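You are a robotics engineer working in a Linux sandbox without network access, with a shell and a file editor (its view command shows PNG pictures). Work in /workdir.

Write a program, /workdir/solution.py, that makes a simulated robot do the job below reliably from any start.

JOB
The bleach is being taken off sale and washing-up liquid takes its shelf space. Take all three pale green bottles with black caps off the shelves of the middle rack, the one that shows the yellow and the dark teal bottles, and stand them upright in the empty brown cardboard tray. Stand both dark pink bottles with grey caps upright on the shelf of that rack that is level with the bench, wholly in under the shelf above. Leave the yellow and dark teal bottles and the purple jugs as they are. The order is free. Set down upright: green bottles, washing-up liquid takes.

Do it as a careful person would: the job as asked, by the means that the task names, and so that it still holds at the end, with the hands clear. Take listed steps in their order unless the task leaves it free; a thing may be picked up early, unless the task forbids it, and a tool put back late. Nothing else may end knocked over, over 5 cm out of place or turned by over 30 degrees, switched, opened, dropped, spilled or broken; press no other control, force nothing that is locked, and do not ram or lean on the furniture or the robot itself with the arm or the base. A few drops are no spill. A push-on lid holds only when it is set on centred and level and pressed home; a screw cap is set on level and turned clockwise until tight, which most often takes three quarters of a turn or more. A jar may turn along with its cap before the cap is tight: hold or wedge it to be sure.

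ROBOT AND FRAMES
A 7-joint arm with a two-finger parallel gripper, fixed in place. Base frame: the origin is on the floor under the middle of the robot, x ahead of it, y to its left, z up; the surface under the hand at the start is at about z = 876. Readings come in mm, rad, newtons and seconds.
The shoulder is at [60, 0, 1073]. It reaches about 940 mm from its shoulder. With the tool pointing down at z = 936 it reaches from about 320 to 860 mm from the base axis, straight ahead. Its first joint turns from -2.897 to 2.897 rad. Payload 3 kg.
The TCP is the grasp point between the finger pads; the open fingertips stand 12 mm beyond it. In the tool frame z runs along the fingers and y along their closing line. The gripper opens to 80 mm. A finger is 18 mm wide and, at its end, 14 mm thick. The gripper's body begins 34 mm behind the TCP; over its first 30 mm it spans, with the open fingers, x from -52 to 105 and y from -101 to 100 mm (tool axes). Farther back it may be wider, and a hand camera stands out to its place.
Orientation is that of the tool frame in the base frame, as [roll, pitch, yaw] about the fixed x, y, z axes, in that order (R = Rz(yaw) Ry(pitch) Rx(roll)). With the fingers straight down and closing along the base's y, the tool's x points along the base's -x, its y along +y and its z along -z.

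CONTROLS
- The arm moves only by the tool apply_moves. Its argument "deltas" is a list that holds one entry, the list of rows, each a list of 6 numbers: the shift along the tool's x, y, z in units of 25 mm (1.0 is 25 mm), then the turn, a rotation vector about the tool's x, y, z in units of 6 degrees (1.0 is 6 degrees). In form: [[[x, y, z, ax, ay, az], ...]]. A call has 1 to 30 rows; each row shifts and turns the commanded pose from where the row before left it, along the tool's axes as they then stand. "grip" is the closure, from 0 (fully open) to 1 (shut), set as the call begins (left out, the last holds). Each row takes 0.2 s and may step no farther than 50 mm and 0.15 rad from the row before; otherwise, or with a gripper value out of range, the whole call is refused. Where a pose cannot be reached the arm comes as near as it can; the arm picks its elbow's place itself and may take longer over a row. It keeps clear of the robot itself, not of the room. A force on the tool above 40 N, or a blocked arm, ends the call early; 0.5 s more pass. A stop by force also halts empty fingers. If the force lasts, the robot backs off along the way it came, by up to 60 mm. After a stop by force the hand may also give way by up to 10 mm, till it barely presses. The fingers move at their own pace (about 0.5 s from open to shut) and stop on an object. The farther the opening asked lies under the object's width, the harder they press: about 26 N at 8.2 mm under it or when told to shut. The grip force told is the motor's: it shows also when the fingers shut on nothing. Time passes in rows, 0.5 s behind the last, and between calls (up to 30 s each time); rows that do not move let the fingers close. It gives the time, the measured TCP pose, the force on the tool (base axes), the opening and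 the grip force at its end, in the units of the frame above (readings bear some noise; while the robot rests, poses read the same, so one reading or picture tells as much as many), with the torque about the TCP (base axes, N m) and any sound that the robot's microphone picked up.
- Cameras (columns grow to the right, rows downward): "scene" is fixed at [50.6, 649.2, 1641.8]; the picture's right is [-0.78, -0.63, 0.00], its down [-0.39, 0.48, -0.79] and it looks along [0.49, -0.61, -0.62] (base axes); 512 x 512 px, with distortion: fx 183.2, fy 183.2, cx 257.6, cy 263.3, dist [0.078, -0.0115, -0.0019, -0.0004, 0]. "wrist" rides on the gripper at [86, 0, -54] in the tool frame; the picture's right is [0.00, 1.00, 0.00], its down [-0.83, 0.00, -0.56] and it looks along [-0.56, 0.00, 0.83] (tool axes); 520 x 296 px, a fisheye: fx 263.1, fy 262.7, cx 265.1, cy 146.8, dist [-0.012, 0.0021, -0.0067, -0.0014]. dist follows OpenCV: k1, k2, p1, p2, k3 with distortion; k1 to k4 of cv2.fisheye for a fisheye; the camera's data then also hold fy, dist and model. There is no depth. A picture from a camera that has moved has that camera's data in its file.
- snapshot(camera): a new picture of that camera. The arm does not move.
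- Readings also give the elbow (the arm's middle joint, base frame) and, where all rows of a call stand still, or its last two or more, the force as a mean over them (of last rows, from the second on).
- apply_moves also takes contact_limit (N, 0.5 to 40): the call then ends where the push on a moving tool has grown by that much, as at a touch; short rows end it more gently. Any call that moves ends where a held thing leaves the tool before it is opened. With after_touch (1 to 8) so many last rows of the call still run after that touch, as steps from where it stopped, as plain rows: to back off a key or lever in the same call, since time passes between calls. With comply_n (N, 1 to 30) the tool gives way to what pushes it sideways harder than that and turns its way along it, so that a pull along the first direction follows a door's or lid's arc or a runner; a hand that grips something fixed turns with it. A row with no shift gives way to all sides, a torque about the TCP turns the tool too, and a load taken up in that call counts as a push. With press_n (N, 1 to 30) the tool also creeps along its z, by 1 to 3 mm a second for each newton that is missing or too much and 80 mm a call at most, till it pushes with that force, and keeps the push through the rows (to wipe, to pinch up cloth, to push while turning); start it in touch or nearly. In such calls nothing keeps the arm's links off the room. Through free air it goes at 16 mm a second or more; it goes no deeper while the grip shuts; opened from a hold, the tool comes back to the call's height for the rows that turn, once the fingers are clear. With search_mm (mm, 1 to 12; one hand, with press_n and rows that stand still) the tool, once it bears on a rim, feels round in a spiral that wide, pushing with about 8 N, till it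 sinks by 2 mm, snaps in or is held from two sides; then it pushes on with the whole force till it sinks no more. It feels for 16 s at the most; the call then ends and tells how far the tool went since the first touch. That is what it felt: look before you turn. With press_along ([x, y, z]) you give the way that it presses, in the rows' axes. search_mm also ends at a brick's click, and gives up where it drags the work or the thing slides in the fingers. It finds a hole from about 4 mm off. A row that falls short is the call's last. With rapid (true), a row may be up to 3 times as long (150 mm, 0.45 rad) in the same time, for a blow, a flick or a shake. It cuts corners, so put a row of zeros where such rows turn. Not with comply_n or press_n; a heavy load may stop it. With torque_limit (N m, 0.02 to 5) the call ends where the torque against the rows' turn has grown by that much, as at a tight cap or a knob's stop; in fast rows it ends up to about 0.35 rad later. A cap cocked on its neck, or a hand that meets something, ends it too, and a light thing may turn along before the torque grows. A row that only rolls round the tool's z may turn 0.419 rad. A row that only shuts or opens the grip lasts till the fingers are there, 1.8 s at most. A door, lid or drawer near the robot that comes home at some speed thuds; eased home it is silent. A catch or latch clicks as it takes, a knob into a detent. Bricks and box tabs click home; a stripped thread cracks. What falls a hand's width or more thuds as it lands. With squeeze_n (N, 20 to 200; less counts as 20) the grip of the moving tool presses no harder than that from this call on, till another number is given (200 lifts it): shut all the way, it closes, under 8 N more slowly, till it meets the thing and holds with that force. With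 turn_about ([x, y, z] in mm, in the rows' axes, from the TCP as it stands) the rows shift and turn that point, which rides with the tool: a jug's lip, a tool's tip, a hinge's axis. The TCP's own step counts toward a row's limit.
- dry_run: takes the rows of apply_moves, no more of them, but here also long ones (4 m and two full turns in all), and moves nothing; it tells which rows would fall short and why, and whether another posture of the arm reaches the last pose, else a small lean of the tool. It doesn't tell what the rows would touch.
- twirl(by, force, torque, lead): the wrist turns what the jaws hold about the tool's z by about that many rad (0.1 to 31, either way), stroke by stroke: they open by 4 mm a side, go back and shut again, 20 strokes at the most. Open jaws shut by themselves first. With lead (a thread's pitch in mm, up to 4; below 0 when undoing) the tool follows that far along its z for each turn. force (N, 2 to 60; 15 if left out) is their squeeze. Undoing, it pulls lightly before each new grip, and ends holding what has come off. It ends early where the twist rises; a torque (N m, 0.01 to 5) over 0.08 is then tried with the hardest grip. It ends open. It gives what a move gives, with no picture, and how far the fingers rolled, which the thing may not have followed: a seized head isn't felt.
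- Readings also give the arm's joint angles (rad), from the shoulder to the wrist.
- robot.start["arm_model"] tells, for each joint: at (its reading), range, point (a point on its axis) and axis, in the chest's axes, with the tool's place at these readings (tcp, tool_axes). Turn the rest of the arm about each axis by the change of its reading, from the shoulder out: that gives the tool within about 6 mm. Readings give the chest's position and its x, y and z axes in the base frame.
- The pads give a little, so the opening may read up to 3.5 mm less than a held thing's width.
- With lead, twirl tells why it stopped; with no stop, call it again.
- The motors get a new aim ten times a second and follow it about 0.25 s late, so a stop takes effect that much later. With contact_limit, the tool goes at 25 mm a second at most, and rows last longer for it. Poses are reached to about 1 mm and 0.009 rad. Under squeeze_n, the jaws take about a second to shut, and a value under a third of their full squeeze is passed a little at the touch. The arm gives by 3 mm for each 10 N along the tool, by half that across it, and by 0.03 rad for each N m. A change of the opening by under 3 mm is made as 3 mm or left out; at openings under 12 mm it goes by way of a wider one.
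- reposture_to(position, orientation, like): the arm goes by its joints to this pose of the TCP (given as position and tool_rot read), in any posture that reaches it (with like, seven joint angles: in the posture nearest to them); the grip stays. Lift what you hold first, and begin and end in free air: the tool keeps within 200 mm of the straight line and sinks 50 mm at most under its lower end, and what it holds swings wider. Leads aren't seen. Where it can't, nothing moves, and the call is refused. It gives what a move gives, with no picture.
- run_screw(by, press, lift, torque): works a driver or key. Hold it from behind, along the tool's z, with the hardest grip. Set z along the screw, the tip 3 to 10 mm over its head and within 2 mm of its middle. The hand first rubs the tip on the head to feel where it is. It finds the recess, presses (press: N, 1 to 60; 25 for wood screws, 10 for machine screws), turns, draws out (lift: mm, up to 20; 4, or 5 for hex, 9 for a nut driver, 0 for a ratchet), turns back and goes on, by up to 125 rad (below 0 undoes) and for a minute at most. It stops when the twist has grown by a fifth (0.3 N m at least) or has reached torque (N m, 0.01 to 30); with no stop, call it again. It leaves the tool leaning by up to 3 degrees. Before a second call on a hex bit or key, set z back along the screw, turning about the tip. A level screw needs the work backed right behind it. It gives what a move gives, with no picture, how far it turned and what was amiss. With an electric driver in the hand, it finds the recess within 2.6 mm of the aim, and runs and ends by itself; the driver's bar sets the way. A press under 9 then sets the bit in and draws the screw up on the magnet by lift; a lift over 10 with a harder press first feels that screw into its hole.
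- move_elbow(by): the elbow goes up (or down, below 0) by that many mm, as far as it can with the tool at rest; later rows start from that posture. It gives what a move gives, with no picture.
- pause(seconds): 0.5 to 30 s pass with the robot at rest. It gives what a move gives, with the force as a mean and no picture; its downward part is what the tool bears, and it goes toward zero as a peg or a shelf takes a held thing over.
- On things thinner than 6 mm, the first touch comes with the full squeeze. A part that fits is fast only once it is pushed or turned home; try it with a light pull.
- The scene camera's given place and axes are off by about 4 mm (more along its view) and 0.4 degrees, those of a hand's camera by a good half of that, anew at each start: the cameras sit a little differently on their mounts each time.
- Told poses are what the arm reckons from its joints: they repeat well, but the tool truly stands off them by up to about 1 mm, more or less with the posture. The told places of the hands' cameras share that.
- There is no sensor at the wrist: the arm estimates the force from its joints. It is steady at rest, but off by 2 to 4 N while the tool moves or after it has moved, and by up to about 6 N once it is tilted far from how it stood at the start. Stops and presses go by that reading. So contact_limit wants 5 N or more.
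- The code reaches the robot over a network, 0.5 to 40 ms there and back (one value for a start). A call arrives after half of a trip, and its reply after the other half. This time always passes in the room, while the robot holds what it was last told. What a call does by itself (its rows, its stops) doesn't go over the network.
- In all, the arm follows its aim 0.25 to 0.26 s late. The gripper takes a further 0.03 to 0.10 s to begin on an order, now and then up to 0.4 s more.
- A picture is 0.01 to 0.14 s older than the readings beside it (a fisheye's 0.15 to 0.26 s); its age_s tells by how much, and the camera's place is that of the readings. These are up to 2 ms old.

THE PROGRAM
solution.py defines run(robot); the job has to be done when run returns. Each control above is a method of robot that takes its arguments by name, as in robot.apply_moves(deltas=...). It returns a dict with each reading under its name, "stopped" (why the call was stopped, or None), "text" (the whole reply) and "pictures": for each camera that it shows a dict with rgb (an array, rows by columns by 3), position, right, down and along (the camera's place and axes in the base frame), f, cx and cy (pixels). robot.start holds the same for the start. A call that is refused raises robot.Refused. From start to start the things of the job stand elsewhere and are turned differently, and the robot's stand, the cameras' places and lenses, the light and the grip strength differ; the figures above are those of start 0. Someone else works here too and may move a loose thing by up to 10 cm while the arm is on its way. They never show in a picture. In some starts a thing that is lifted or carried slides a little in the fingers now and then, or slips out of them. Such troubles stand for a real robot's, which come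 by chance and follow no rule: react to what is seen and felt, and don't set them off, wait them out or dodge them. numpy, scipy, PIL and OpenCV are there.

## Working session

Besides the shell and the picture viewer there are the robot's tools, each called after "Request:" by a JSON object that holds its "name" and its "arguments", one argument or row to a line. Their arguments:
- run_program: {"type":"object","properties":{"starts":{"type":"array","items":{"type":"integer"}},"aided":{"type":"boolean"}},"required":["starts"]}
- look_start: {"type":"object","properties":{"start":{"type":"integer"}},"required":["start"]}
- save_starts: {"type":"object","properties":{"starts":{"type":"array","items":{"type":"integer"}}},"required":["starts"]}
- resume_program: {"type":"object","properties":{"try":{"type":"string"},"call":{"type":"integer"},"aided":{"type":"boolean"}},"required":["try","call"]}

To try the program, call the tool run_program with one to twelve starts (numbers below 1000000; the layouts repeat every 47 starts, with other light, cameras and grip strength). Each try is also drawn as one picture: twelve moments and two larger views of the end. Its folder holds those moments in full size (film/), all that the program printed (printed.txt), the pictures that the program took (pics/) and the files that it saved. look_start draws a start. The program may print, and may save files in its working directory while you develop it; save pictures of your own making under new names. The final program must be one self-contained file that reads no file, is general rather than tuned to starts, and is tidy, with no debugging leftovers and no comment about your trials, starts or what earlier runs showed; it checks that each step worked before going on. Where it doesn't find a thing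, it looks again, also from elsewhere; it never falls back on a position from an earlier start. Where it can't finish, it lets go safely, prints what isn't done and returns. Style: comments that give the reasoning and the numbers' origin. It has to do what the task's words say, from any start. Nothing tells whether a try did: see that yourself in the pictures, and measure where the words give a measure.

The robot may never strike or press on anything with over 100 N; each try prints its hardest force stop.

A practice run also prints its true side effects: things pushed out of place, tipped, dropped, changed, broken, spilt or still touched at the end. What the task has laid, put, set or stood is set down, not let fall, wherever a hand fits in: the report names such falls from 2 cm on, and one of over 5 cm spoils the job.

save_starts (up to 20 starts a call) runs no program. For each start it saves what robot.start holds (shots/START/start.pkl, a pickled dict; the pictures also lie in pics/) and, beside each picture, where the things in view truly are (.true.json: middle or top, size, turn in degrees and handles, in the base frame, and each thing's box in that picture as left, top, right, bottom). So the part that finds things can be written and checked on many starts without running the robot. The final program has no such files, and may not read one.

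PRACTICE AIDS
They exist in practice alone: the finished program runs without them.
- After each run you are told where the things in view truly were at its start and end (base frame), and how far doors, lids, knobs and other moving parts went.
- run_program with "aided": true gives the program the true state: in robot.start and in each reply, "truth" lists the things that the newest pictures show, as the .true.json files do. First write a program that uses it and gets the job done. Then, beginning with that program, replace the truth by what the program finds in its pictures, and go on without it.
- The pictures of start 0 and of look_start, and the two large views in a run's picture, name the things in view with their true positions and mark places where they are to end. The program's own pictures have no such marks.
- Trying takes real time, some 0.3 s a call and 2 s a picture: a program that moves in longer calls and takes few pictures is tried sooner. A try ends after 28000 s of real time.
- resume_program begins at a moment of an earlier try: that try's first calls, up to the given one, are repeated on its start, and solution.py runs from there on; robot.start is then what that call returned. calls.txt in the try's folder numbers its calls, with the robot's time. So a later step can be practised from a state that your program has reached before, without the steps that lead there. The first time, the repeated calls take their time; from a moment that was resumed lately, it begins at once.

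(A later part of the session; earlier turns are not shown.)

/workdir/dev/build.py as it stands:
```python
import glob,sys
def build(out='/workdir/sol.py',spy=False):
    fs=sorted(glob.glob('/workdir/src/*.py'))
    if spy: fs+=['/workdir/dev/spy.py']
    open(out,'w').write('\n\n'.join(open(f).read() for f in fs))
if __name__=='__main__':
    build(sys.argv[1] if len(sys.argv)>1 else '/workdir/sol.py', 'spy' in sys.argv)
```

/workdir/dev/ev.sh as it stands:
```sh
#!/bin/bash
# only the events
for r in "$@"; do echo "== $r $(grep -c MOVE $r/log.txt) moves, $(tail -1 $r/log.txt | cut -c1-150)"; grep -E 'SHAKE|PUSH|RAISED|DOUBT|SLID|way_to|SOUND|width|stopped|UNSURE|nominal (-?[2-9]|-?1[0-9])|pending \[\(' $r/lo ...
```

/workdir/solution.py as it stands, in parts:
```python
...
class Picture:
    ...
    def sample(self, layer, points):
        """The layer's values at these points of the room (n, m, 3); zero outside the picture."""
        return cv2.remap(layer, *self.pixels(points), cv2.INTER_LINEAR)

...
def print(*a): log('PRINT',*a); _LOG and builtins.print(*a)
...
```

```bash
cd /workdir && dev/ev.sh runs/038_* | cut -c1-170
```

```text
== runs/038_start140 5 moves,  933.1 PRINT Done: all five bottles are seen in their places.
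 137.8 PUSH [ 175. -201.] to [ 229. -148.] gap 7.2 up [-0.58, -0.71, -0.4] yaw 57.7 len 121 cpu 27.8
 192.8 DOUBT wrist 24  tcp [ 140. -311.] 916.9 about [ 175. -201.] now [('green', [199.0, -143.0], 'err 59.6')]
 208.2 RAISED reach Trouble something seems to have been moved at [ -94. -388.] 1377.6 F [ 1.7 -2.8 -0.3]
 269.1 RAISED follow Strayed the arm cannot keep to its path at [-124.  335.] 1482.1 F [-0.4 -1.9 -0.1]
 297.4 PUSH [ 176. -200.] to [ 229. -147.] gap 6.8 up [-0.58, -0.71, -0.39] yaw 56.8 len 114 cpu 26.7
== runs/038_start141 6 moves,  871.2 PRINT Done: all five bottles are seen in their places.
 123.7 PUSH [ 224. -145.] to [ 246. -106.] gap 17.3 up [0.86, 0.41, -0.29] yaw 65.6 len 189 cpu 26.9
 520.8 stopped stopped in row 15: the held thing left the tool; the commanded pose is now the measured one F [ 2.1 -0.8 -2. ] z 1473.8
 520.8    width 0.0 F [ 2.1 -0.8 -2. ] at [ 24. -73.] 1473.8
 520.8    SLID [ 17.  -2. -26.] tilt 0 w 0.0 at [ 24. -73.] 1473.8
 520.8 RAISED follow Slipped a bottle slipped out of the fingers at [ 24. -73.] 1473.8 F [ 2.1 -0.8 -2. ]
 523.2 DOUBT wrist 79  tcp [ 24. -73.] 1474.1 about [ 24. -73.] now [('green', [42.0, -75.0], 'err 1.4')]
 630.2    SLID [  2.  -0. -12.] tilt 0 w 29.0 at [ 33. -77.] 1461.4
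 652.2    put green [-254. -100.] tcp above nominal 13.0 
== runs/038_start143 5 moves,  770.5 PRINT Done: all five bottles are seen in their places.
 201.7 DOUBT wrist 31  tcp [-131.  -65.] 1078.8 about [-130.  -64.] now []
 510.0 RAISED follow Strayed the arm cannot keep to its path at [-122. -470.] 1498.1 F [ 0.3 -1.1 -2.2]
 510.0 way_to 1 [-228.  -44.] cpu 0.6
== runs/038_start144 5 moves,  616.6 PRINT Done: all five bottles are seen in their places.
== runs/038_start151 5 moves,  548.8 PRINT Done: all five bottles are seen in their places.
== runs/038_start156 6 moves,  749.3 PRINT Done: all five bottles are seen in their places.
 173.0 DOUBT scene 21  tcp [ 33. -51.] 1088.6 about [ 233. -164.] now []
 191.3 RAISED reach Trouble something seems to have been moved at [-132. -323.] 1508.1 F [ 2.6 -3.7 -1.5]
== runs/038_start161 5 moves,  684.2 PRINT Done: all five bottles are seen in their places.
 561.9 RAISED follow Strayed the arm cannot keep to its path at [-113. -386.] 1119.9 F [-1.5 -1.4 -2.3]
 561.9 way_to 1 [  85. -300.] cpu 0.3
== runs/038_start177 5 moves, 1037.9 PRINT Done: all five bottles are seen in their places.
  84.2 RAISED follow Strayed the arm cannot keep to its path at [-167.  279.] 1338.7 F [0.1 0.2 2.4]
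 127.7 PUSH [ 207. -162.] to [ 207. -107.] gap 12.5 up [-0.51, -0.23, -0.83] yaw 82.1 len 159 cpu 27.6
 184.6 DOUBT wrist 26  tcp [ 161. -244.] 919.2 about [ 207. -162.] now []
 193.6 RAISED reach Trouble something seems to have been moved at [ -32. -318.] 944.0 F [0.7 0.  2.7]
 285.2 PUSH [ 204. -162.] to [ 204. -107.] gap 12.1 up [-0.51, -0.23, -0.83] yaw 83.4 len 156 cpu 26.4
== runs/038_start179 5 moves,  639.9 PRINT Done: all five bottles are seen in their places.
 190.2    SLID [ 5. -5. -3.] tilt 0 w 37.2 at [-237.   50.] 1079.9
== runs/038_start186 5 moves,  959.3 PRINT Done: all five bottles are seen in their places.
 131.9 PUSH [ 227. -186.] to [ 245. -168.] gap 13.6 up [0.81, 0.53, -0.25] yaw 47.9 len 135 cpu 25.6
```

```bash
cd /workdir && python3 dev/build.py solution.py && cp solution.py dev/solution_v3.py && rm -rf src_bak9 && cp -r src src_bak9 && grep -nE "pickle|open\(|truth|print\(|[sS]tart [0-9]|trial" solution.py; python3 -c "import solution" && python3 -c "
import random; print(random.SystemRandom().sample(range(200,1000000),12))"
```

```text
1739:                print(f"Looking again: {why}.")
1746:        print("Not done: " + "; ".join(faults) + "." if faults else "Done: all five bottles are seen in their places.")
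[619672, 849671, 761515, 851151, 12294, 736967, 729074, 532163, 280976, 403649, 606225, 382762]
```

Request:
{"name": "run_program", "arguments": {
  "starts": [619672,849671,761515,851151,12294,736967,729074,532163,280976,403649,606225,382762]
}}

```text
start 619672: the program ran to its end; ended at 586 s after 338 calls; force stops 0; side effects: none; picture: runs/039_start619672/film.png
truly, at the start (base frame, mm): bleach bottle middle [455.0, -554.0, 976.0], turned 138.0 degrees; tray top [549.0, 13.0, 880.0], turned -43.0 degrees; bleach bottle middle [805.0, -431.0, 976.0], turned 25.0 degrees; bleach bottle middle [702.0, -286.0, 1350.0], turned 105.0 degrees; washing-up liquid bottle middle [170.0, -404.0, 982.0], turned 4.0 degrees; centre rack third shelf top [759.0, -314.0, 876.0], turned -135.0 degrees; washing-up liquid bottle middle [717.0, 314.0, 982.0], turned 2.0 degrees; price card middle [399.0, -402.0, 1583.0], turned -135.0 degrees; floor cleaner cap middle [424.0, -464.0, 1489.0], turned -143.0 degrees; floor cleaner jug middle [420.0, -467.0, 1371.0], turned -143.0 degrees; price card middle [327.0, -474.0, 1215.0], turned -135.0 degrees; lavender washing powder box middle [391.0, -462.0, 1713.0], turned -135.0 degrees; lemon washing powder box middle [503.0, -347.0, 1713.0], turned -134.0 degrees; washing-up liquid cap middle [170.0, -404.0, 1084.0], turned 4.0 degrees; lemon washing powder box middle [613.0, -240.0, 1713.0], turned -135.0 degrees
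truly, at the end (base frame, mm): bleach bottle middle [581.0, 47.0, 980.0], turned 173.0 degrees; tray top [549.0, 13.0, 880.0], turned -44.0 degrees; bleach bottle middle [650.0, -19.0, 980.0], turned -30.0 degrees; bleach bottle middle [510.0, -29.0, 980.0], turned -168.0 degrees; washing-up liquid bottle middle [403.0, -525.0, 982.0], turned 45.0 degrees; centre rack third shelf top [759.0, -314.0, 876.0], turned -135.0 degrees; washing-up liquid bottle middle [737.0, -187.0, 982.0], turned 35.0 degrees; price card middle [399.0, -402.0, 1583.0], turned -135.0 degrees; floor cleaner cap middle [424.0, -464.0, 1489.0], turned -143.0 degrees; floor cleaner jug middle [420.0, -467.0, 1371.0], turned -143.0 degrees; lavender washing powder box middle [391.0, -462.0, 1713.0], turned -135.0 degrees; lemon washing powder box middle [503.0, -347.0, 1713.0], turned -134.0 degrees; price card middle [327.0, -474.0, 1215.0], turned -135.0 degrees; lemon washing powder box middle [613.0, -240.0, 1713.0], turned -135.0 degrees; floor cleaner cap middle [569.0, -612.0, 1489.0], turned -139.0 degrees; floor cleaner jug middle [565.0, -615.0, 1371.0], turned -139.0 degrees
truly, parts that move: spray bottle trigger turns from 0 (shut) to 20 (open) degrees: -0 at the start, -0 to -0 on the way, -0 at the end
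Done: all five bottles are seen in their places.

start 849671: the program ran to its end; ended at 629 s after 373 calls; force stops 0; side effects: none; picture: runs/039_start849671/film.png
truly, at the start (base frame, mm): bleach bottle middle [807.0, 342.0, 976.0], turned -106.0 degrees; tray top [206.0, 413.0, 880.0], turned 132.0 degrees; bleach bottle middle [497.0, 759.0, 976.0], turned 72.0 degrees; bleach bottle middle [522.0, 597.0, 1350.0], turned 34.0 degrees; washing-up liquid bottle middle [347.0, 134.0, 982.0], turned 10.0 degrees; centre rack third shelf top [526.0, 688.0, 876.0], turned -45.0 degrees; washing-up liquid bottle middle [143.0, 711.0, 982.0], turned -39.0 degrees; washing-up liquid cap middle [347.0, 134.0, 1084.0], turned 10.0 degrees; price card middle [614.0, 328.0, 1583.0], turned -45.0 degrees
truly, at the end (base frame, mm): bleach bottle middle [244.0, 304.0, 980.0], turned 46.0 degrees; bleach bottle middle [244.0, 441.0, 980.0], turned 111.0 degrees; bleach bottle middle [305.0, 365.0, 980.0], turned 101.0 degrees; washing-up liquid bottle middle [664.0, 400.0, 982.0], turned -31.0 degrees; centre rack third shelf top [526.0, 688.0, 876.0], turned -45.0 degrees; washing-up liquid bottle middle [421.0, 648.0, 983.0], turned -102.0 degrees; price card middle [614.0, 328.0, 1583.0], turned -45.0 degrees; floor cleaner cap middle [676.0, 354.0, 1489.0], turned -53.0 degrees; floor cleaner jug middle [679.0, 349.0, 1371.0], turned -53.0 degrees; lavender washing powder box middle [674.0, 320.0, 1713.0], turned -45.0 degrees; lemon washing powder box middle [559.0, 432.0, 1713.0], turned -44.0 degrees; price card middle [687.0, 256.0, 1215.0], turned -45.0 degrees; lemon washing powder box middle [452.0, 542.0, 1713.0], turned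 -45.0 degrees; floor cleaner cap middle [824.0, 499.0, 1489.0], turned -49.0 degrees; floor cleaner jug middle [827.0, 494.0, 1371.0], turned -49.0 degrees; floor cleaner cap middle [686.0, 652.0, 1489.0], turned -49.0 degrees
truly, parts that move: spray bottle trigger turns from 0 (shut) to 20 (open) degrees: -0 at the start, -0 to -0 on the way, -0 at the end
Done: all five bottles are seen in their places.

start 761515: the program ran to its end; ended at 591 s after 359 calls; force stops 0; side effects: none; picture: runs/039_start761515/film.png
truly, at the start (base frame, mm): bleach bottle middle [766.0, 74.0, 976.0], turned -54.0 degrees; tray top [325.0, 435.0, 880.0], turned 61.0 degrees; bleach bottle middle [781.0, 481.0, 976.0], turned 37.0 degrees; bleach bottle middle [820.0, 393.0, 1350.0], turned -100.0 degrees; washing-up liquid bottle middle [463.0, 58.0, 982.0], turned -61.0 degrees; centre rack third shelf top [759.0, 415.0, 876.0], turned -90.0 degrees; washing-up liquid bottle middle [288.0, 868.0, 982.0], turned 62.0 degrees; price card middle [566.0, 98.0, 1583.0], turned -90.0 degrees; floor cleaner cap middle [628.0, 72.0, 1489.0], turned -98.0 degrees; floor cleaner jug middle [627.0, 67.0, 1371.0], turned -98.0 degrees; price card middle [566.0, -5.0, 1215.0], turned -90.0 degrees; lavender washing powder box middle [603.0, 50.0, 1713.0], turned -90.0 degrees; washing-up liquid cap middle [463.0, 58.0, 1084.0], turned -61.0 degrees; spray bottle trigger middle [485.0, -233.0, 1101.0], turned to -0.0 degrees (shut 0.0, open 20.0); lemon washing powder box middle [601.0, 210.0, 1713.0], turned -89.0 degrees; floor cleaner cap middle [835.0, 70.0, 1489.0], turned -94.0 degrees
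truly, at the end (base frame, mm): bleach bottle middle [336.0, 544.0, 980.0], turned -93.0 degrees; tray top [325.0, 435.0, 880.0], turned 61.0 degrees; bleach bottle middle [414.0, 499.0, 980.0], turned -23.0 degrees; bleach bottle middle [368.0, 410.0, 980.0], turned -3.0 degrees; washing-up liquid bottle middle [652.0, -5.0, 982.0], turned -26.0 degrees; centre rack third shelf top [759.0, 415.0, 876.0], turned -90.0 degrees; washing-up liquid bottle middle [649.0, 411.0, 982.0], turned -8.0 degrees; price card middle [566.0, 98.0, 1583.0], turned -90.0 degrees; floor cleaner cap middle [628.0, 72.0, 1489.0], turned -98.0 degrees; floor cleaner jug middle [627.0, 67.0, 1371.0], turned -98.0 degrees; lavender washing powder box middle [603.0, 50.0, 1713.0], turned -90.0 degrees; lemon washing powder box middle [601.0, 210.0, 1713.0], turned -89.0 degrees; price card middle [566.0, -5.0, 1215.0], turned -90.0 degrees; lemon washing powder box middle [603.0, 364.0, 1713.0], turned -90.0 degrees; floor cleaner cap middle [835.0, 70.0, 1489.0], turned -94.0 degrees; floor cleaner jug middle [835.0, 65.0, 1371.0], turned -94.0 degrees
truly, parts that move: spray bottle trigger turns from 0 (shut) to 20 (open) degrees: -0 at the start, -0 to -0 on the way, -0 at the end
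Done: all five bottles are seen in their places.

start 851151: the program ran to its end; ended at 560 s after 324 calls; force stops 0; side effects: none; picture: runs/039_start851151/film.png
truly, at the start (base frame, mm): bleach bottle middle [995.0, 412.0, 976.0], turned 153.0 degrees; tray top [323.0, 373.0, 880.0], turned -178.0 degrees; bleach bottle middle [565.0, 710.0, 976.0], turned 122.0 degrees; bleach bottle middle [676.0, 433.0, 1350.0], turned 145.0 degrees; washing-up liquid bottle middle [648.0, -70.0, 982.0], turned 128.0 degrees; centre rack third shelf top [597.0, 618.0, 876.0], turned -45.0 degrees; washing-up liquid bottle middle [169.0, 723.0, 982.0], turned -29.0 degrees; washing-up liquid cap middle [169.0, 723.0, 1084.0], turned -29.0 degrees; bleach tray middle [323.0, 373.0, 906.0], turned -178.0 degrees; price card middle [196.0, 746.0, 1214.0], turned -45.0 degrees; toilet cleaner bottle middle [330.0, 690.0, 1343.0], turned -48.0 degrees; bathroom cleaner bottle middle [434.0, 599.0, 1363.0], turned -43.0 degrees; toilet cleaner cap middle [378.0, 688.0, 1070.0], turned -51.0 degrees; bathroom cleaner cap middle [229.0, 796.0, 1101.0], turned -41.0 degrees
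truly, at the end (base frame, mm): bleach bottle middle [995.0, 412.0, 976.0], turned 153.0 degrees; tray top [323.0, 373.0, 880.0], turned -178.0 degrees; bleach bottle middle [225.0, 414.0, 980.0], turned -127.0 degrees; bleach bottle middle [420.0, 330.0, 980.0], turned -107.0 degrees; washing-up liquid bottle middle [737.0, 331.0, 982.0], turned 138.0 degrees; centre rack third shelf top [597.0, 618.0, 876.0], turned -45.0 degrees; washing-up liquid bottle middle [470.0, 594.0, 983.0], turned -72.0 degrees; price card middle [685.0, 258.0, 1583.0], turned -45.0 degrees; floor cleaner cap middle [747.0, 283.0, 1489.0], turned -53.0 degrees; floor cleaner jug middle [750.0, 279.0, 1371.0], turned -53.0 degrees; lavender washing powder box middle [744.0, 250.0, 1713.0], turned -45.0 degrees; lemon washing powder box middle [630.0, 362.0, 1713.0], turned -44.0 degrees; price card middle [757.0, 185.0, 1215.0], turned -45.0 degrees; lemon washing powder box middle [522.0, 472.0, 1713.0], turned -45.0 degrees; floor cleaner cap middle [894.0, 428.0, 1489.0], turned -49.0 degrees; floor cleaner jug middle [898.0, 424.0, 1371.0], turned -49.0 degrees
truly, parts that move: spray bottle trigger turns from 0 (shut) to 20 (open) degrees: -0 at the start, -0 to -0 on the way, -0 at the end
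Not done: a green bottle is not in its place.

start 12294: the program ran to its end; ended at 557 s after 321 calls; force stops 0; side effects: none; picture: runs/039_start12294/film.png
truly, at the start (base frame, mm): bleach bottle middle [1002.0, 441.0, 976.0], turned 109.0 degrees; tray top [344.0, 401.0, 880.0], turned 153.0 degrees; bleach bottle middle [585.0, 639.0, 976.0], turned 46.0 degrees; bleach bottle middle [636.0, 619.0, 1350.0], turned 172.0 degrees; washing-up liquid bottle middle [842.0, 54.0, 982.0], turned 23.0 degrees; centre rack third shelf top [632.0, 653.0, 876.0], turned -45.0 degrees; washing-up liquid bottle middle [244.0, 668.0, 982.0], turned 108.0 degrees; washing-up liquid cap middle [244.0, 668.0, 1084.0], turned 108.0 degrees; price card middle [232.0, 782.0, 1214.0], turned -45.0 degrees; toilet cleaner bottle middle [366.0, 725.0, 1343.0], turned -48.0 degrees; bathroom cleaner bottle middle [470.0, 635.0, 1363.0], turned -43.0 degrees; bleach tray middle [344.0, 401.0, 906.0], turned 153.0 degrees; toilet cleaner cap middle [414.0, 724.0, 1070.0], turned -51.0 degrees; bathroom cleaner cap middle [265.0, 831.0, 1101.0], turned -41.0 degrees; toilet cleaner bottle middle [280.0, 823.0, 1343.0], turned -49.0 degrees; toilet cleaner cap middle [352.0, 740.0, 1444.0], turned -48.0 degrees
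truly, at the end (base frame, mm): bleach bottle middle [1002.0, 441.0, 976.0], turned 109.0 degrees; tray top [344.0, 401.0, 880.0], turned 153.0 degrees; bleach bottle middle [367.0, 439.0, 980.0], turned 136.0 degrees; bleach bottle middle [453.0, 400.0, 980.0], turned -113.0 degrees; washing-up liquid bottle middle [521.0, 615.0, 982.0], turned 71.0 degrees; centre rack third shelf top [632.0, 653.0, 876.0], turned -45.0 degrees; washing-up liquid bottle middle [772.0, 368.0, 983.0], turned 71.0 degrees; price card middle [720.0, 293.0, 1583.0], turned -45.0 degrees; floor cleaner cap middle [782.0, 318.0, 1489.0], turned -53.0 degrees; floor cleaner jug middle [785.0, 314.0, 1371.0], turned -53.0 degrees; lavender washing powder box middle [780.0, 285.0, 1713.0], turned -45.0 degrees; lemon washing powder box middle [665.0, 397.0, 1713.0], turned -44.0 degrees; price card middle [793.0, 220.0, 1215.0], turned -45.0 degrees; lemon washing powder box middle [558.0, 507.0, 1713.0], turned -45.0 degrees; floor cleaner jug middle [933.0, 459.0, 1371.0], turned -49.0 degrees; floor cleaner cap middle [792.0, 617.0, 1489.0], turned -49.0 degrees
truly, parts that move: spray bottle trigger turns from 0 (shut) to 20 (open) degrees: -0 at the start, -0 to -0 on the way, -0 at the end
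Not done: a green bottle is not in its place.

start 736967: the program ran to its end; ended at 578 s after 367 calls; force stops 0; side effects: none; picture: runs/039_start736967/film.png
truly, at the start (base frame, mm): bleach bottle middle [897.0, -286.0, 976.0], turned -91.0 degrees; tray top [553.0, 17.0, 880.0], turned 2.0 degrees; bleach bottle middle [800.0, 24.0, 976.0], turned -172.0 degrees; bleach bottle middle [760.0, -98.0, 1350.0], turned -28.0 degrees; washing-up liquid bottle middle [379.0, -296.0, 982.0], turned -88.0 degrees; centre rack third shelf top [909.0, 64.0, 876.0], turned -90.0 degrees; washing-up liquid bottle middle [507.0, 192.0, 982.0], turned -13.0 degrees
truly, at the end (base frame, mm): bleach bottle middle [647.0, -22.0, 980.0], turned -97.0 degrees; tray top [553.0, 17.0, 880.0], turned 2.0 degrees; bleach bottle middle [552.0, 65.0, 980.0], turned -74.0 degrees; bleach bottle middle [553.0, -31.0, 980.0], turned 55.0 degrees; washing-up liquid bottle middle [803.0, -239.0, 982.0], turned -171.0 degrees; centre rack third shelf top [909.0, 64.0, 876.0], turned -90.0 degrees; washing-up liquid bottle middle [803.0, 114.0, 982.0], turned 53.0 degrees; price card middle [716.0, -252.0, 1583.0], turned -90.0 degrees; floor cleaner cap middle [778.0, -278.0, 1489.0], turned -98.0 degrees; floor cleaner jug middle [777.0, -284.0, 1371.0], turned -98.0 degrees; lavender washing powder box middle [753.0, -300.0, 1713.0], turned -91.0 degrees; lemon washing powder box middle [751.0, -140.0, 1713.0], turned -89.0 degrees; price card middle [716.0, -355.0, 1215.0], turned -90.0 degrees; lemon washing powder box middle [753.0, 14.0, 1713.0], turned -90.0 degrees; floor cleaner cap middle [985.0, -280.0, 1489.0], turned -94.0 degrees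; floor cleaner jug middle [985.0, -286.0, 1371.0], turned -94.0 degrees
truly, parts that move: spray bottle trigger turns from 0 (shut) to 20 (open) degrees: -0 at the start, -0 to -0 on the way, -0 at the end
Done: all five bottles are seen in their places.

start 729074: the program ran to its end; ended at 572 s after 344 calls; force stops 0; side effects: none; picture: runs/039_start729074/film.png
truly, at the start (base frame, mm): bleach bottle middle [872.0, 55.0, 976.0], turned -75.0 degrees; tray top [430.0, 376.0, 880.0], turned 169.0 degrees; bleach bottle middle [728.0, 275.0, 976.0], turned -88.0 degrees; bleach bottle middle [795.0, 45.0, 1350.0], turned 21.0 degrees; washing-up liquid bottle middle [453.0, -165.0, 982.0], turned -149.0 degrees; centre rack third shelf top [809.0, 264.0, 876.0], turned -90.0 degrees; washing-up liquid bottle middle [503.0, 618.0, 982.0], turned 81.0 degrees; price card middle [616.0, -52.0, 1583.0], turned -90.0 degrees; floor cleaner cap middle [678.0, -78.0, 1489.0], turned -98.0 degrees; floor cleaner jug middle [677.0, -84.0, 1371.0], turned -98.0 degrees; price card middle [616.0, -155.0, 1215.0], turned -90.0 degrees; washing-up liquid cap middle [453.0, -165.0, 1084.0], turned -149.0 degrees; lavender washing powder box middle [653.0, -100.0, 1713.0], turned -91.0 degrees; lemon washing powder box middle [651.0, 60.0, 1713.0], turned -89.0 degrees
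truly, at the end (base frame, mm): bleach bottle middle [432.0, 428.0, 980.0], turned -77.0 degrees; tray top [430.0, 376.0, 880.0], turned 169.0 degrees; bleach bottle middle [533.0, 403.0, 980.0], turned -115.0 degrees; bleach bottle middle [343.0, 441.0, 980.0], turned -29.0 degrees; washing-up liquid bottle middle [700.0, -132.0, 982.0], turned -99.0 degrees; centre rack third shelf top [809.0, 264.0, 876.0], turned -90.0 degrees; washing-up liquid bottle middle [704.0, 214.0, 982.0], turned 79.0 degrees; price card middle [616.0, -52.0, 1583.0], turned -90.0 degrees; floor cleaner cap middle [678.0, -78.0, 1489.0], turned -98.0 degrees; floor cleaner jug middle [677.0, -84.0, 1371.0], turned -98.0 degrees; lavender washing powder box middle [653.0, -100.0, 1713.0], turned -91.0 degrees; lemon washing powder box middle [651.0, 60.0, 1713.0], turned -89.0 degrees; price card middle [616.0, -155.0, 1215.0], turned -90.0 degrees; lemon washing powder box middle [653.0, 214.0, 1713.0], turned -90.0 degrees; floor cleaner cap middle [885.0, -80.0, 1489.0], turned -94.0 degrees; floor cleaner jug middle [885.0, -86.0, 1371.0], turned -94.0 degrees
truly, parts that move: spray bottle trigger turns from 0 (shut) to 20 (open) degrees: -0 at the start, -0 to -0 on the way, -0 at the end
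Done: all five bottles are seen in their places.

start 532163: the program ran to its end; ended at 554 s after 341 calls; force stops 0; side effects: none; picture: runs/039_start532163/film.png
truly, at the start (base frame, mm): bleach bottle middle [774.0, -492.0, 976.0], turned -114.0 degrees; tray top [527.0, 160.0, 880.0], turned -152.0 degrees; bleach bottle middle [843.0, 45.0, 976.0], turned -178.0 degrees; bleach bottle middle [830.0, -121.0, 1350.0], turned -42.0 degrees; washing-up liquid bottle middle [541.0, -565.0, 982.0], turned 165.0 degrees; centre rack third shelf top [908.0, -36.0, 876.0], turned -90.0 degrees; washing-up liquid bottle middle [506.0, 411.0, 982.0], turned 77.0 degrees; price card middle [716.0, 181.0, 1583.0], turned -90.0 degrees
truly, at the end (base frame, mm): bleach bottle middle [580.0, 251.0, 980.0], turned -71.0 degrees; tray top [527.0, 160.0, 880.0], turned -152.0 degrees; bleach bottle middle [546.0, 116.0, 980.0], turned -157.0 degrees; bleach bottle middle [467.0, 65.0, 980.0], turned 18.0 degrees; washing-up liquid bottle middle [805.0, -338.0, 983.0], turned 179.0 degrees; centre rack third shelf top [908.0, -36.0, 876.0], turned -90.0 degrees; washing-up liquid bottle middle [806.0, 9.0, 982.0], turned 40.0 degrees; price card middle [716.0, -352.0, 1583.0], turned -90.0 degrees; floor cleaner cap middle [778.0, -378.0, 1489.0], turned -98.0 degrees; floor cleaner jug middle [777.0, -384.0, 1371.0], turned -98.0 degrees; lavender washing powder box middle [753.0, -400.0, 1713.0], turned -91.0 degrees; lemon washing powder box middle [751.0, -240.0, 1713.0], turned -89.0 degrees; price card middle [716.0, -455.0, 1215.0], turned -90.0 degrees; lemon washing powder box middle [753.0, -86.0, 1713.0], turned -90.0 degrees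; floor cleaner cap middle [985.0, -380.0, 1489.0], turned -94.0 degrees; floor cleaner jug middle [985.0, -386.0, 1371.0], turned -94.0 degrees
truly, parts that move: spray bottle trigger turns from 0 (shut) to 20 (open) degrees: -0 at the start, -0 to -0 on the way, -0 at the end
Done: all five bottles are seen in their places.

start 280976: the program ran to its end; ended at 941 s after 547 calls; force stops 0; side effects: none; picture: runs/039_start280976/film.png
truly, at the start (base frame, mm): bleach bottle middle [872.0, 55.0, 976.0], turned -75.0 degrees; tray top [430.0, 376.0, 880.0], turned 169.0 degrees; bleach bottle middle [728.0, 275.0, 976.0], turned -88.0 degrees; bleach bottle middle [795.0, 45.0, 1350.0], turned 21.0 degrees; washing-up liquid bottle middle [453.0, -165.0, 982.0], turned -149.0 degrees; washing-up liquid bottle middle [503.0, 618.0, 982.0], turned 81.0 degrees; bathroom cleaner cap middle [681.0, 366.0, 1475.0], turned -88.0 degrees
truly, at the end (base frame, mm): bleach bottle middle [436.0, 430.0, 980.0], turned -35.0 degrees; tray top [430.0, 376.0, 880.0], turned 169.0 degrees; bleach bottle middle [513.0, 302.0, 980.0], turned -122.0 degrees; bleach bottle middle [346.0, 445.0, 980.0], turned -23.0 degrees; washing-up liquid bottle middle [704.0, -35.0, 983.0], turned -173.0 degrees; centre rack third shelf top [809.0, 264.0, 876.0], turned -90.0 degrees; washing-up liquid bottle middle [698.0, 312.0, 983.0], turned 12.0 degrees; price card middle [616.0, -52.0, 1583.0], turned -90.0 degrees; floor cleaner cap middle [678.0, -78.0, 1489.0], turned -98.0 degrees; floor cleaner jug middle [677.0, -84.0, 1371.0], turned -98.0 degrees; lavender washing powder box middle [653.0, -100.0, 1713.0], turned -91.0 degrees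; lemon washing powder box middle [651.0, 60.0, 1713.0], turned -89.0 degrees; price card middle [616.0, -155.0, 1215.0], turned -90.0 degrees; lemon washing powder box middle [653.0, 214.0, 1713.0], turned -90.0 degrees; floor cleaner cap middle [885.0, -80.0, 1489.0], turned -94.0 degrees; floor cleaner jug middle [885.0, -86.0, 1371.0], turned -94.0 degrees
truly, parts that move: spray bottle trigger turns from 0 (shut) to 20 (open) degrees: -0 at the start, -0 to -0 on the way, -0 at the end
Looking again: a bottle slipped out of the fingers.
Done: all five bottles are seen in their places.

start 403649: the program ran to its end; ended at 595 s after 343 calls; force stops 0; side effects: none; picture: runs/039_start403649/film.png
truly, at the start (base frame, mm): bleach bottle middle [940.0, 122.0, 976.0], turned 82.0 degrees; tray top [368.0, 184.0, 880.0], turned 138.0 degrees; bleach bottle middle [701.0, 604.0, 976.0], turned -44.0 degrees; bleach bottle middle [760.0, 299.0, 1350.0], turned 37.0 degrees; washing-up liquid bottle middle [758.0, -304.0, 982.0], turned -145.0 degrees; centre rack third shelf top [668.0, 476.0, 876.0], turned -45.0 degrees; washing-up liquid bottle middle [124.0, 251.0, 982.0], turned 167.0 degrees; price card middle [379.0, 493.0, 1583.0], turned -45.0 degrees; bathroom cleaner cap middle [505.0, 458.0, 1475.0], turned -43.0 degrees; bathroom cleaner bottle middle [505.0, 458.0, 1363.0], turned -43.0 degrees; lemon washing powder box middle [483.0, 438.0, 1713.0], turned -45.0 degrees; toilet cleaner cap middle [387.0, 563.0, 1444.0], turned -48.0 degrees; lemon washing powder box middle [593.0, 330.0, 1713.0], turned -45.0 degrees; toilet cleaner bottle middle [401.0, 548.0, 1343.0], turned -48.0 degrees; lavender washing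 powder box middle [376.0, 547.0, 1713.0], turned -44.0 degrees; washing-up liquid cap middle [124.0, 251.0, 1084.0], turned 167.0 degrees
truly, at the end (base frame, mm): bleach bottle middle [321.0, 279.0, 980.0], turned -160.0 degrees; tray top [368.0, 184.0, 880.0], turned 138.0 degrees; bleach bottle middle [264.0, 212.0, 980.0], turned 25.0 degrees; bleach bottle middle [327.0, 150.0, 980.0], turned 128.0 degrees; washing-up liquid bottle middle [807.0, 190.0, 982.0], turned -130.0 degrees; centre rack third shelf top [668.0, 476.0, 876.0], turned -45.0 degrees; washing-up liquid bottle middle [573.0, 417.0, 982.0], turned -20.0 degrees; price card middle [755.0, 116.0, 1583.0], turned -45.0 degrees; floor cleaner cap middle [817.0, 141.0, 1489.0], turned -53.0 degrees; floor cleaner jug middle [821.0, 137.0, 1371.0], turned -53.0 degrees; lavender washing powder box middle [815.0, 108.0, 1713.0], turned -45.0 degrees; lemon washing powder box middle [701.0, 220.0, 1713.0], turned -44.0 degrees; price card middle [828.0, 44.0, 1215.0], turned -45.0 degrees; lemon washing powder box middle [593.0, 330.0, 1713.0], turned -45.0 degrees; floor cleaner jug middle [969.0, 282.0, 1371.0], turned -49.0 degrees
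truly, parts that move: spray bottle trigger turns from 0 (shut) to 20 (open) degrees: -0 at the start, -0 to -0 on the way, -0 at the end
Done: all five bottles are seen in their places.

start 606225: the program ran to its end; ended at 860 s after 455 calls; force stops 0; side effects: none; picture: runs/039_start606225/film.png
truly, at the start (base frame, mm): bleach bottle middle [687.0, 524.0, 976.0], turned -169.0 degrees; tray top [214.0, 437.0, 880.0], turned 59.0 degrees; bleach bottle middle [566.0, 629.0, 976.0], turned -129.0 degrees; bleach bottle middle [667.0, 441.0, 1350.0], turned 114.0 degrees; washing-up liquid bottle middle [564.0, 136.0, 982.0], turned 115.0 degrees; washing-up liquid bottle middle [122.0, 625.0, 982.0], turned -171.0 degrees; price card middle [649.0, 293.0, 1583.0], turned -45.0 degrees; floor cleaner cap middle [711.0, 318.0, 1489.0], turned -53.0 degrees; floor cleaner jug middle [715.0, 314.0, 1371.0], turned -53.0 degrees; washing-up liquid cap middle [564.0, 136.0, 1084.0], turned 115.0 degrees; bleach cap middle [667.0, 441.0, 1446.0], turned 114.0 degrees; lemon washing powder box middle [595.0, 397.0, 1713.0], turned -44.0 degrees; price card middle [722.0, 220.0, 1215.0], turned -45.0 degrees; lavender washing powder box middle [709.0, 285.0, 1713.0], turned -45.0 degrees
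truly, at the end (base frame, mm): bleach bottle middle [307.0, 493.0, 980.0], turned -1.0 degrees; bleach bottle middle [175.0, 461.0, 980.0], turned 27.0 degrees; bleach bottle middle [252.0, 408.0, 980.0], turned -130.0 degrees; washing-up liquid bottle middle [705.0, 369.0, 982.0], turned 96.0 degrees; centre rack third shelf top [561.0, 653.0, 876.0], turned -45.0 degrees; washing-up liquid bottle middle [455.0, 612.0, 983.0], turned 102.0 degrees; price card middle [649.0, 293.0, 1583.0], turned -45.0 degrees; floor cleaner cap middle [711.0, 318.0, 1489.0], turned -53.0 degrees; floor cleaner jug middle [715.0, 314.0, 1371.0], turned -53.0 degrees; lavender washing powder box middle [709.0, 285.0, 1713.0], turned -45.0 degrees; lemon washing powder box middle [595.0, 397.0, 1713.0], turned -44.0 degrees; price card middle [722.0, 220.0, 1215.0], turned -45.0 degrees; lemon washing powder box middle [487.0, 507.0, 1713.0], turned -45.0 degrees; floor cleaner cap middle [859.0, 463.0, 1489.0], turned -49.0 degrees; floor cleaner jug middle [863.0, 459.0, 1371.0], turned -49.0 degrees; floor cleaner cap middle [721.0, 617.0, 1489.0], turned -49.0 degrees
truly, parts that move: spray bottle trigger turns from 0 (shut) to 20 (open) degrees: -0 at the start, -0 to -0 on the way, -0 at the end
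Done: all five bottles are seen in their places.

start 382762: the program ran to its end; ended at 695 s after 409 calls; force stops 0; side effects: none; picture: runs/039_start382762/film.png
truly, at the start (base frame, mm): bleach bottle middle [739.0, 506.0, 976.0], turned 101.0 degrees; tray top [136.0, 421.0, 880.0], turned 32.0 degrees; bleach bottle middle [475.0, 684.0, 976.0], turned -46.0 degrees; bleach bottle middle [383.0, 581.0, 1350.0], turned 22.0 degrees; washing-up liquid bottle middle [363.0, 139.0, 982.0], turned -118.0 degrees; centre rack third shelf top [455.0, 688.0, 876.0], turned -45.0 degrees; washing-up liquid bottle middle [116.0, 706.0, 982.0], turned 140.0 degrees; spray bottle trigger middle [720.0, 37.0, 1101.0], turned to -0.0 degrees (shut 0.0, open 20.0); price card middle [616.0, 256.0, 1215.0], turned -45.0 degrees; washing-up liquid cap middle [363.0, 139.0, 1084.0], turned -118.0 degrees; spray bottle middle [746.0, 11.0, 1011.0], turned -45.0 degrees; floor cleaner jug middle [609.0, 349.0, 1371.0], turned -53.0 degrees
truly, at the end (base frame, mm): bleach bottle middle [30.0, 409.0, 980.0], turned -49.0 degrees; bleach bottle middle [157.0, 381.0, 980.0], turned 90.0 degrees; bleach bottle middle [243.0, 434.0, 980.0], turned 84.0 degrees; washing-up liquid bottle middle [592.0, 400.0, 982.0], turned 168.0 degrees; centre rack third shelf top [455.0, 688.0, 876.0], turned -45.0 degrees; washing-up liquid bottle middle [348.0, 651.0, 983.0], turned 93.0 degrees; price card middle [543.0, 328.0, 1583.0], turned -45.0 degrees; floor cleaner cap middle [605.0, 354.0, 1489.0], turned -53.0 degrees; floor cleaner jug middle [609.0, 349.0, 1371.0], turned -53.0 degrees; lavender washing powder box middle [603.0, 320.0, 1713.0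], turned -45.0 degrees; lemon washing powder box middle [489.0, 432.0, 1713.0], turned -44.0 degrees; price card middle [616.0, 256.0, 1215.0], turned -45.0 degrees; lemon washing powder box middle [381.0, 542.0, 1713.0], turned -45.0 degrees; floor cleaner cap middle [753.0, 499.0, 1489.0], turned -49.0 degrees; floor cleaner jug middle [757.0, 494.0, 1371.0], turned -49.0 degrees; floor cleaner cap middle [615.0, 652.0, 1489.0], turned -49.0 degrees
truly, parts that move: spray bottle trigger turns from 0 (shut) to 20 (open) degrees: -0 at the start, -0 to -0 on the way, -0 at the end
Done: all five bottles are seen in their places.
```

View /workdir/runs/039_start280976/film.png

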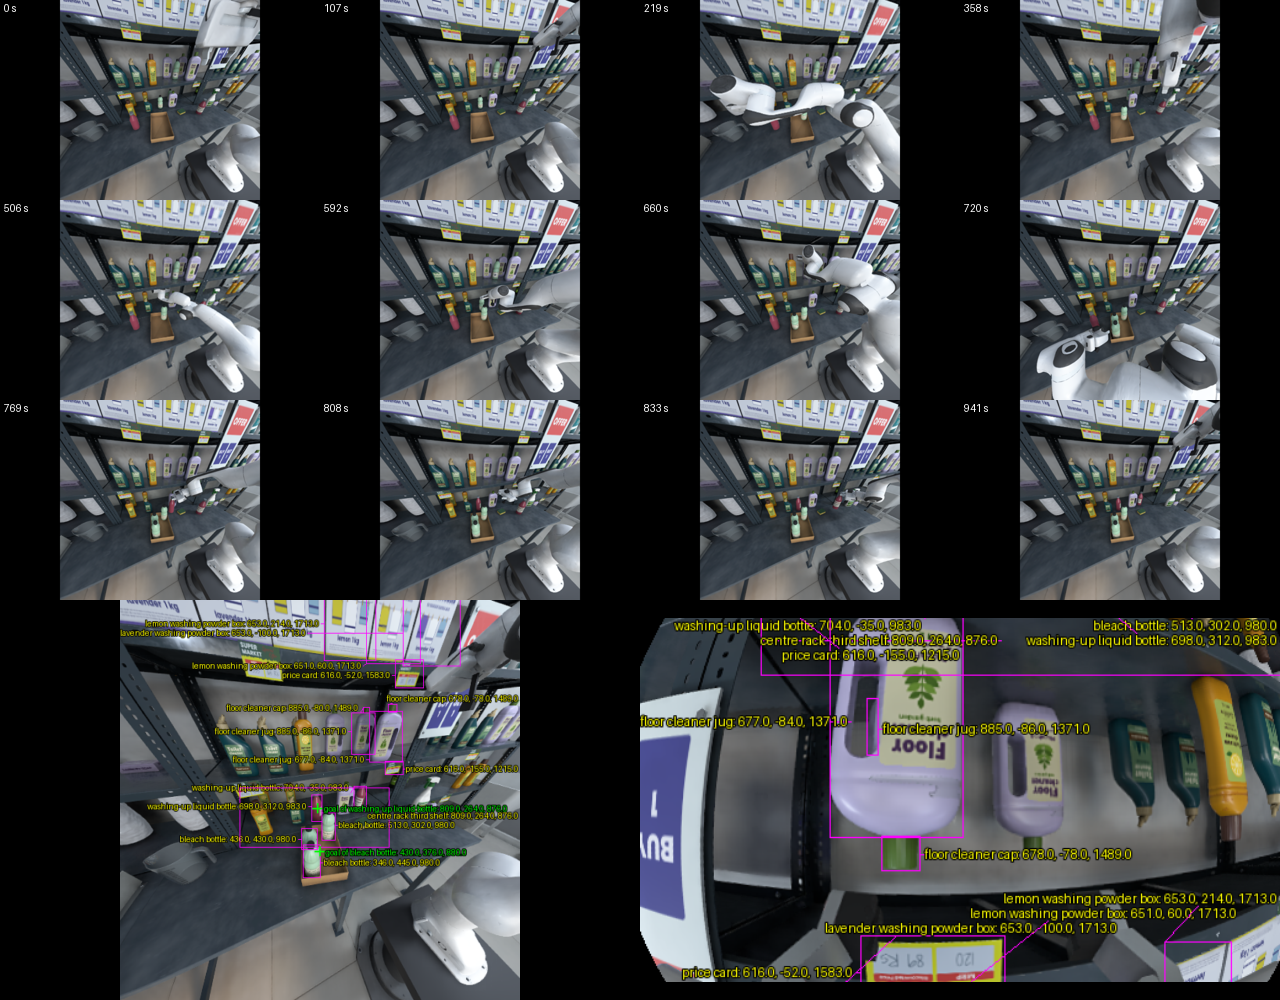

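```bash
cd /workdir && cmp solution.py dev/solution_v3.py && python3 -c "
import random; print(random.SystemRandom().sample(range(200,1000000),8))"
```

```text
[324295, 291244, 902088, 472221, 347177, 349076, 727323, 199740]
```

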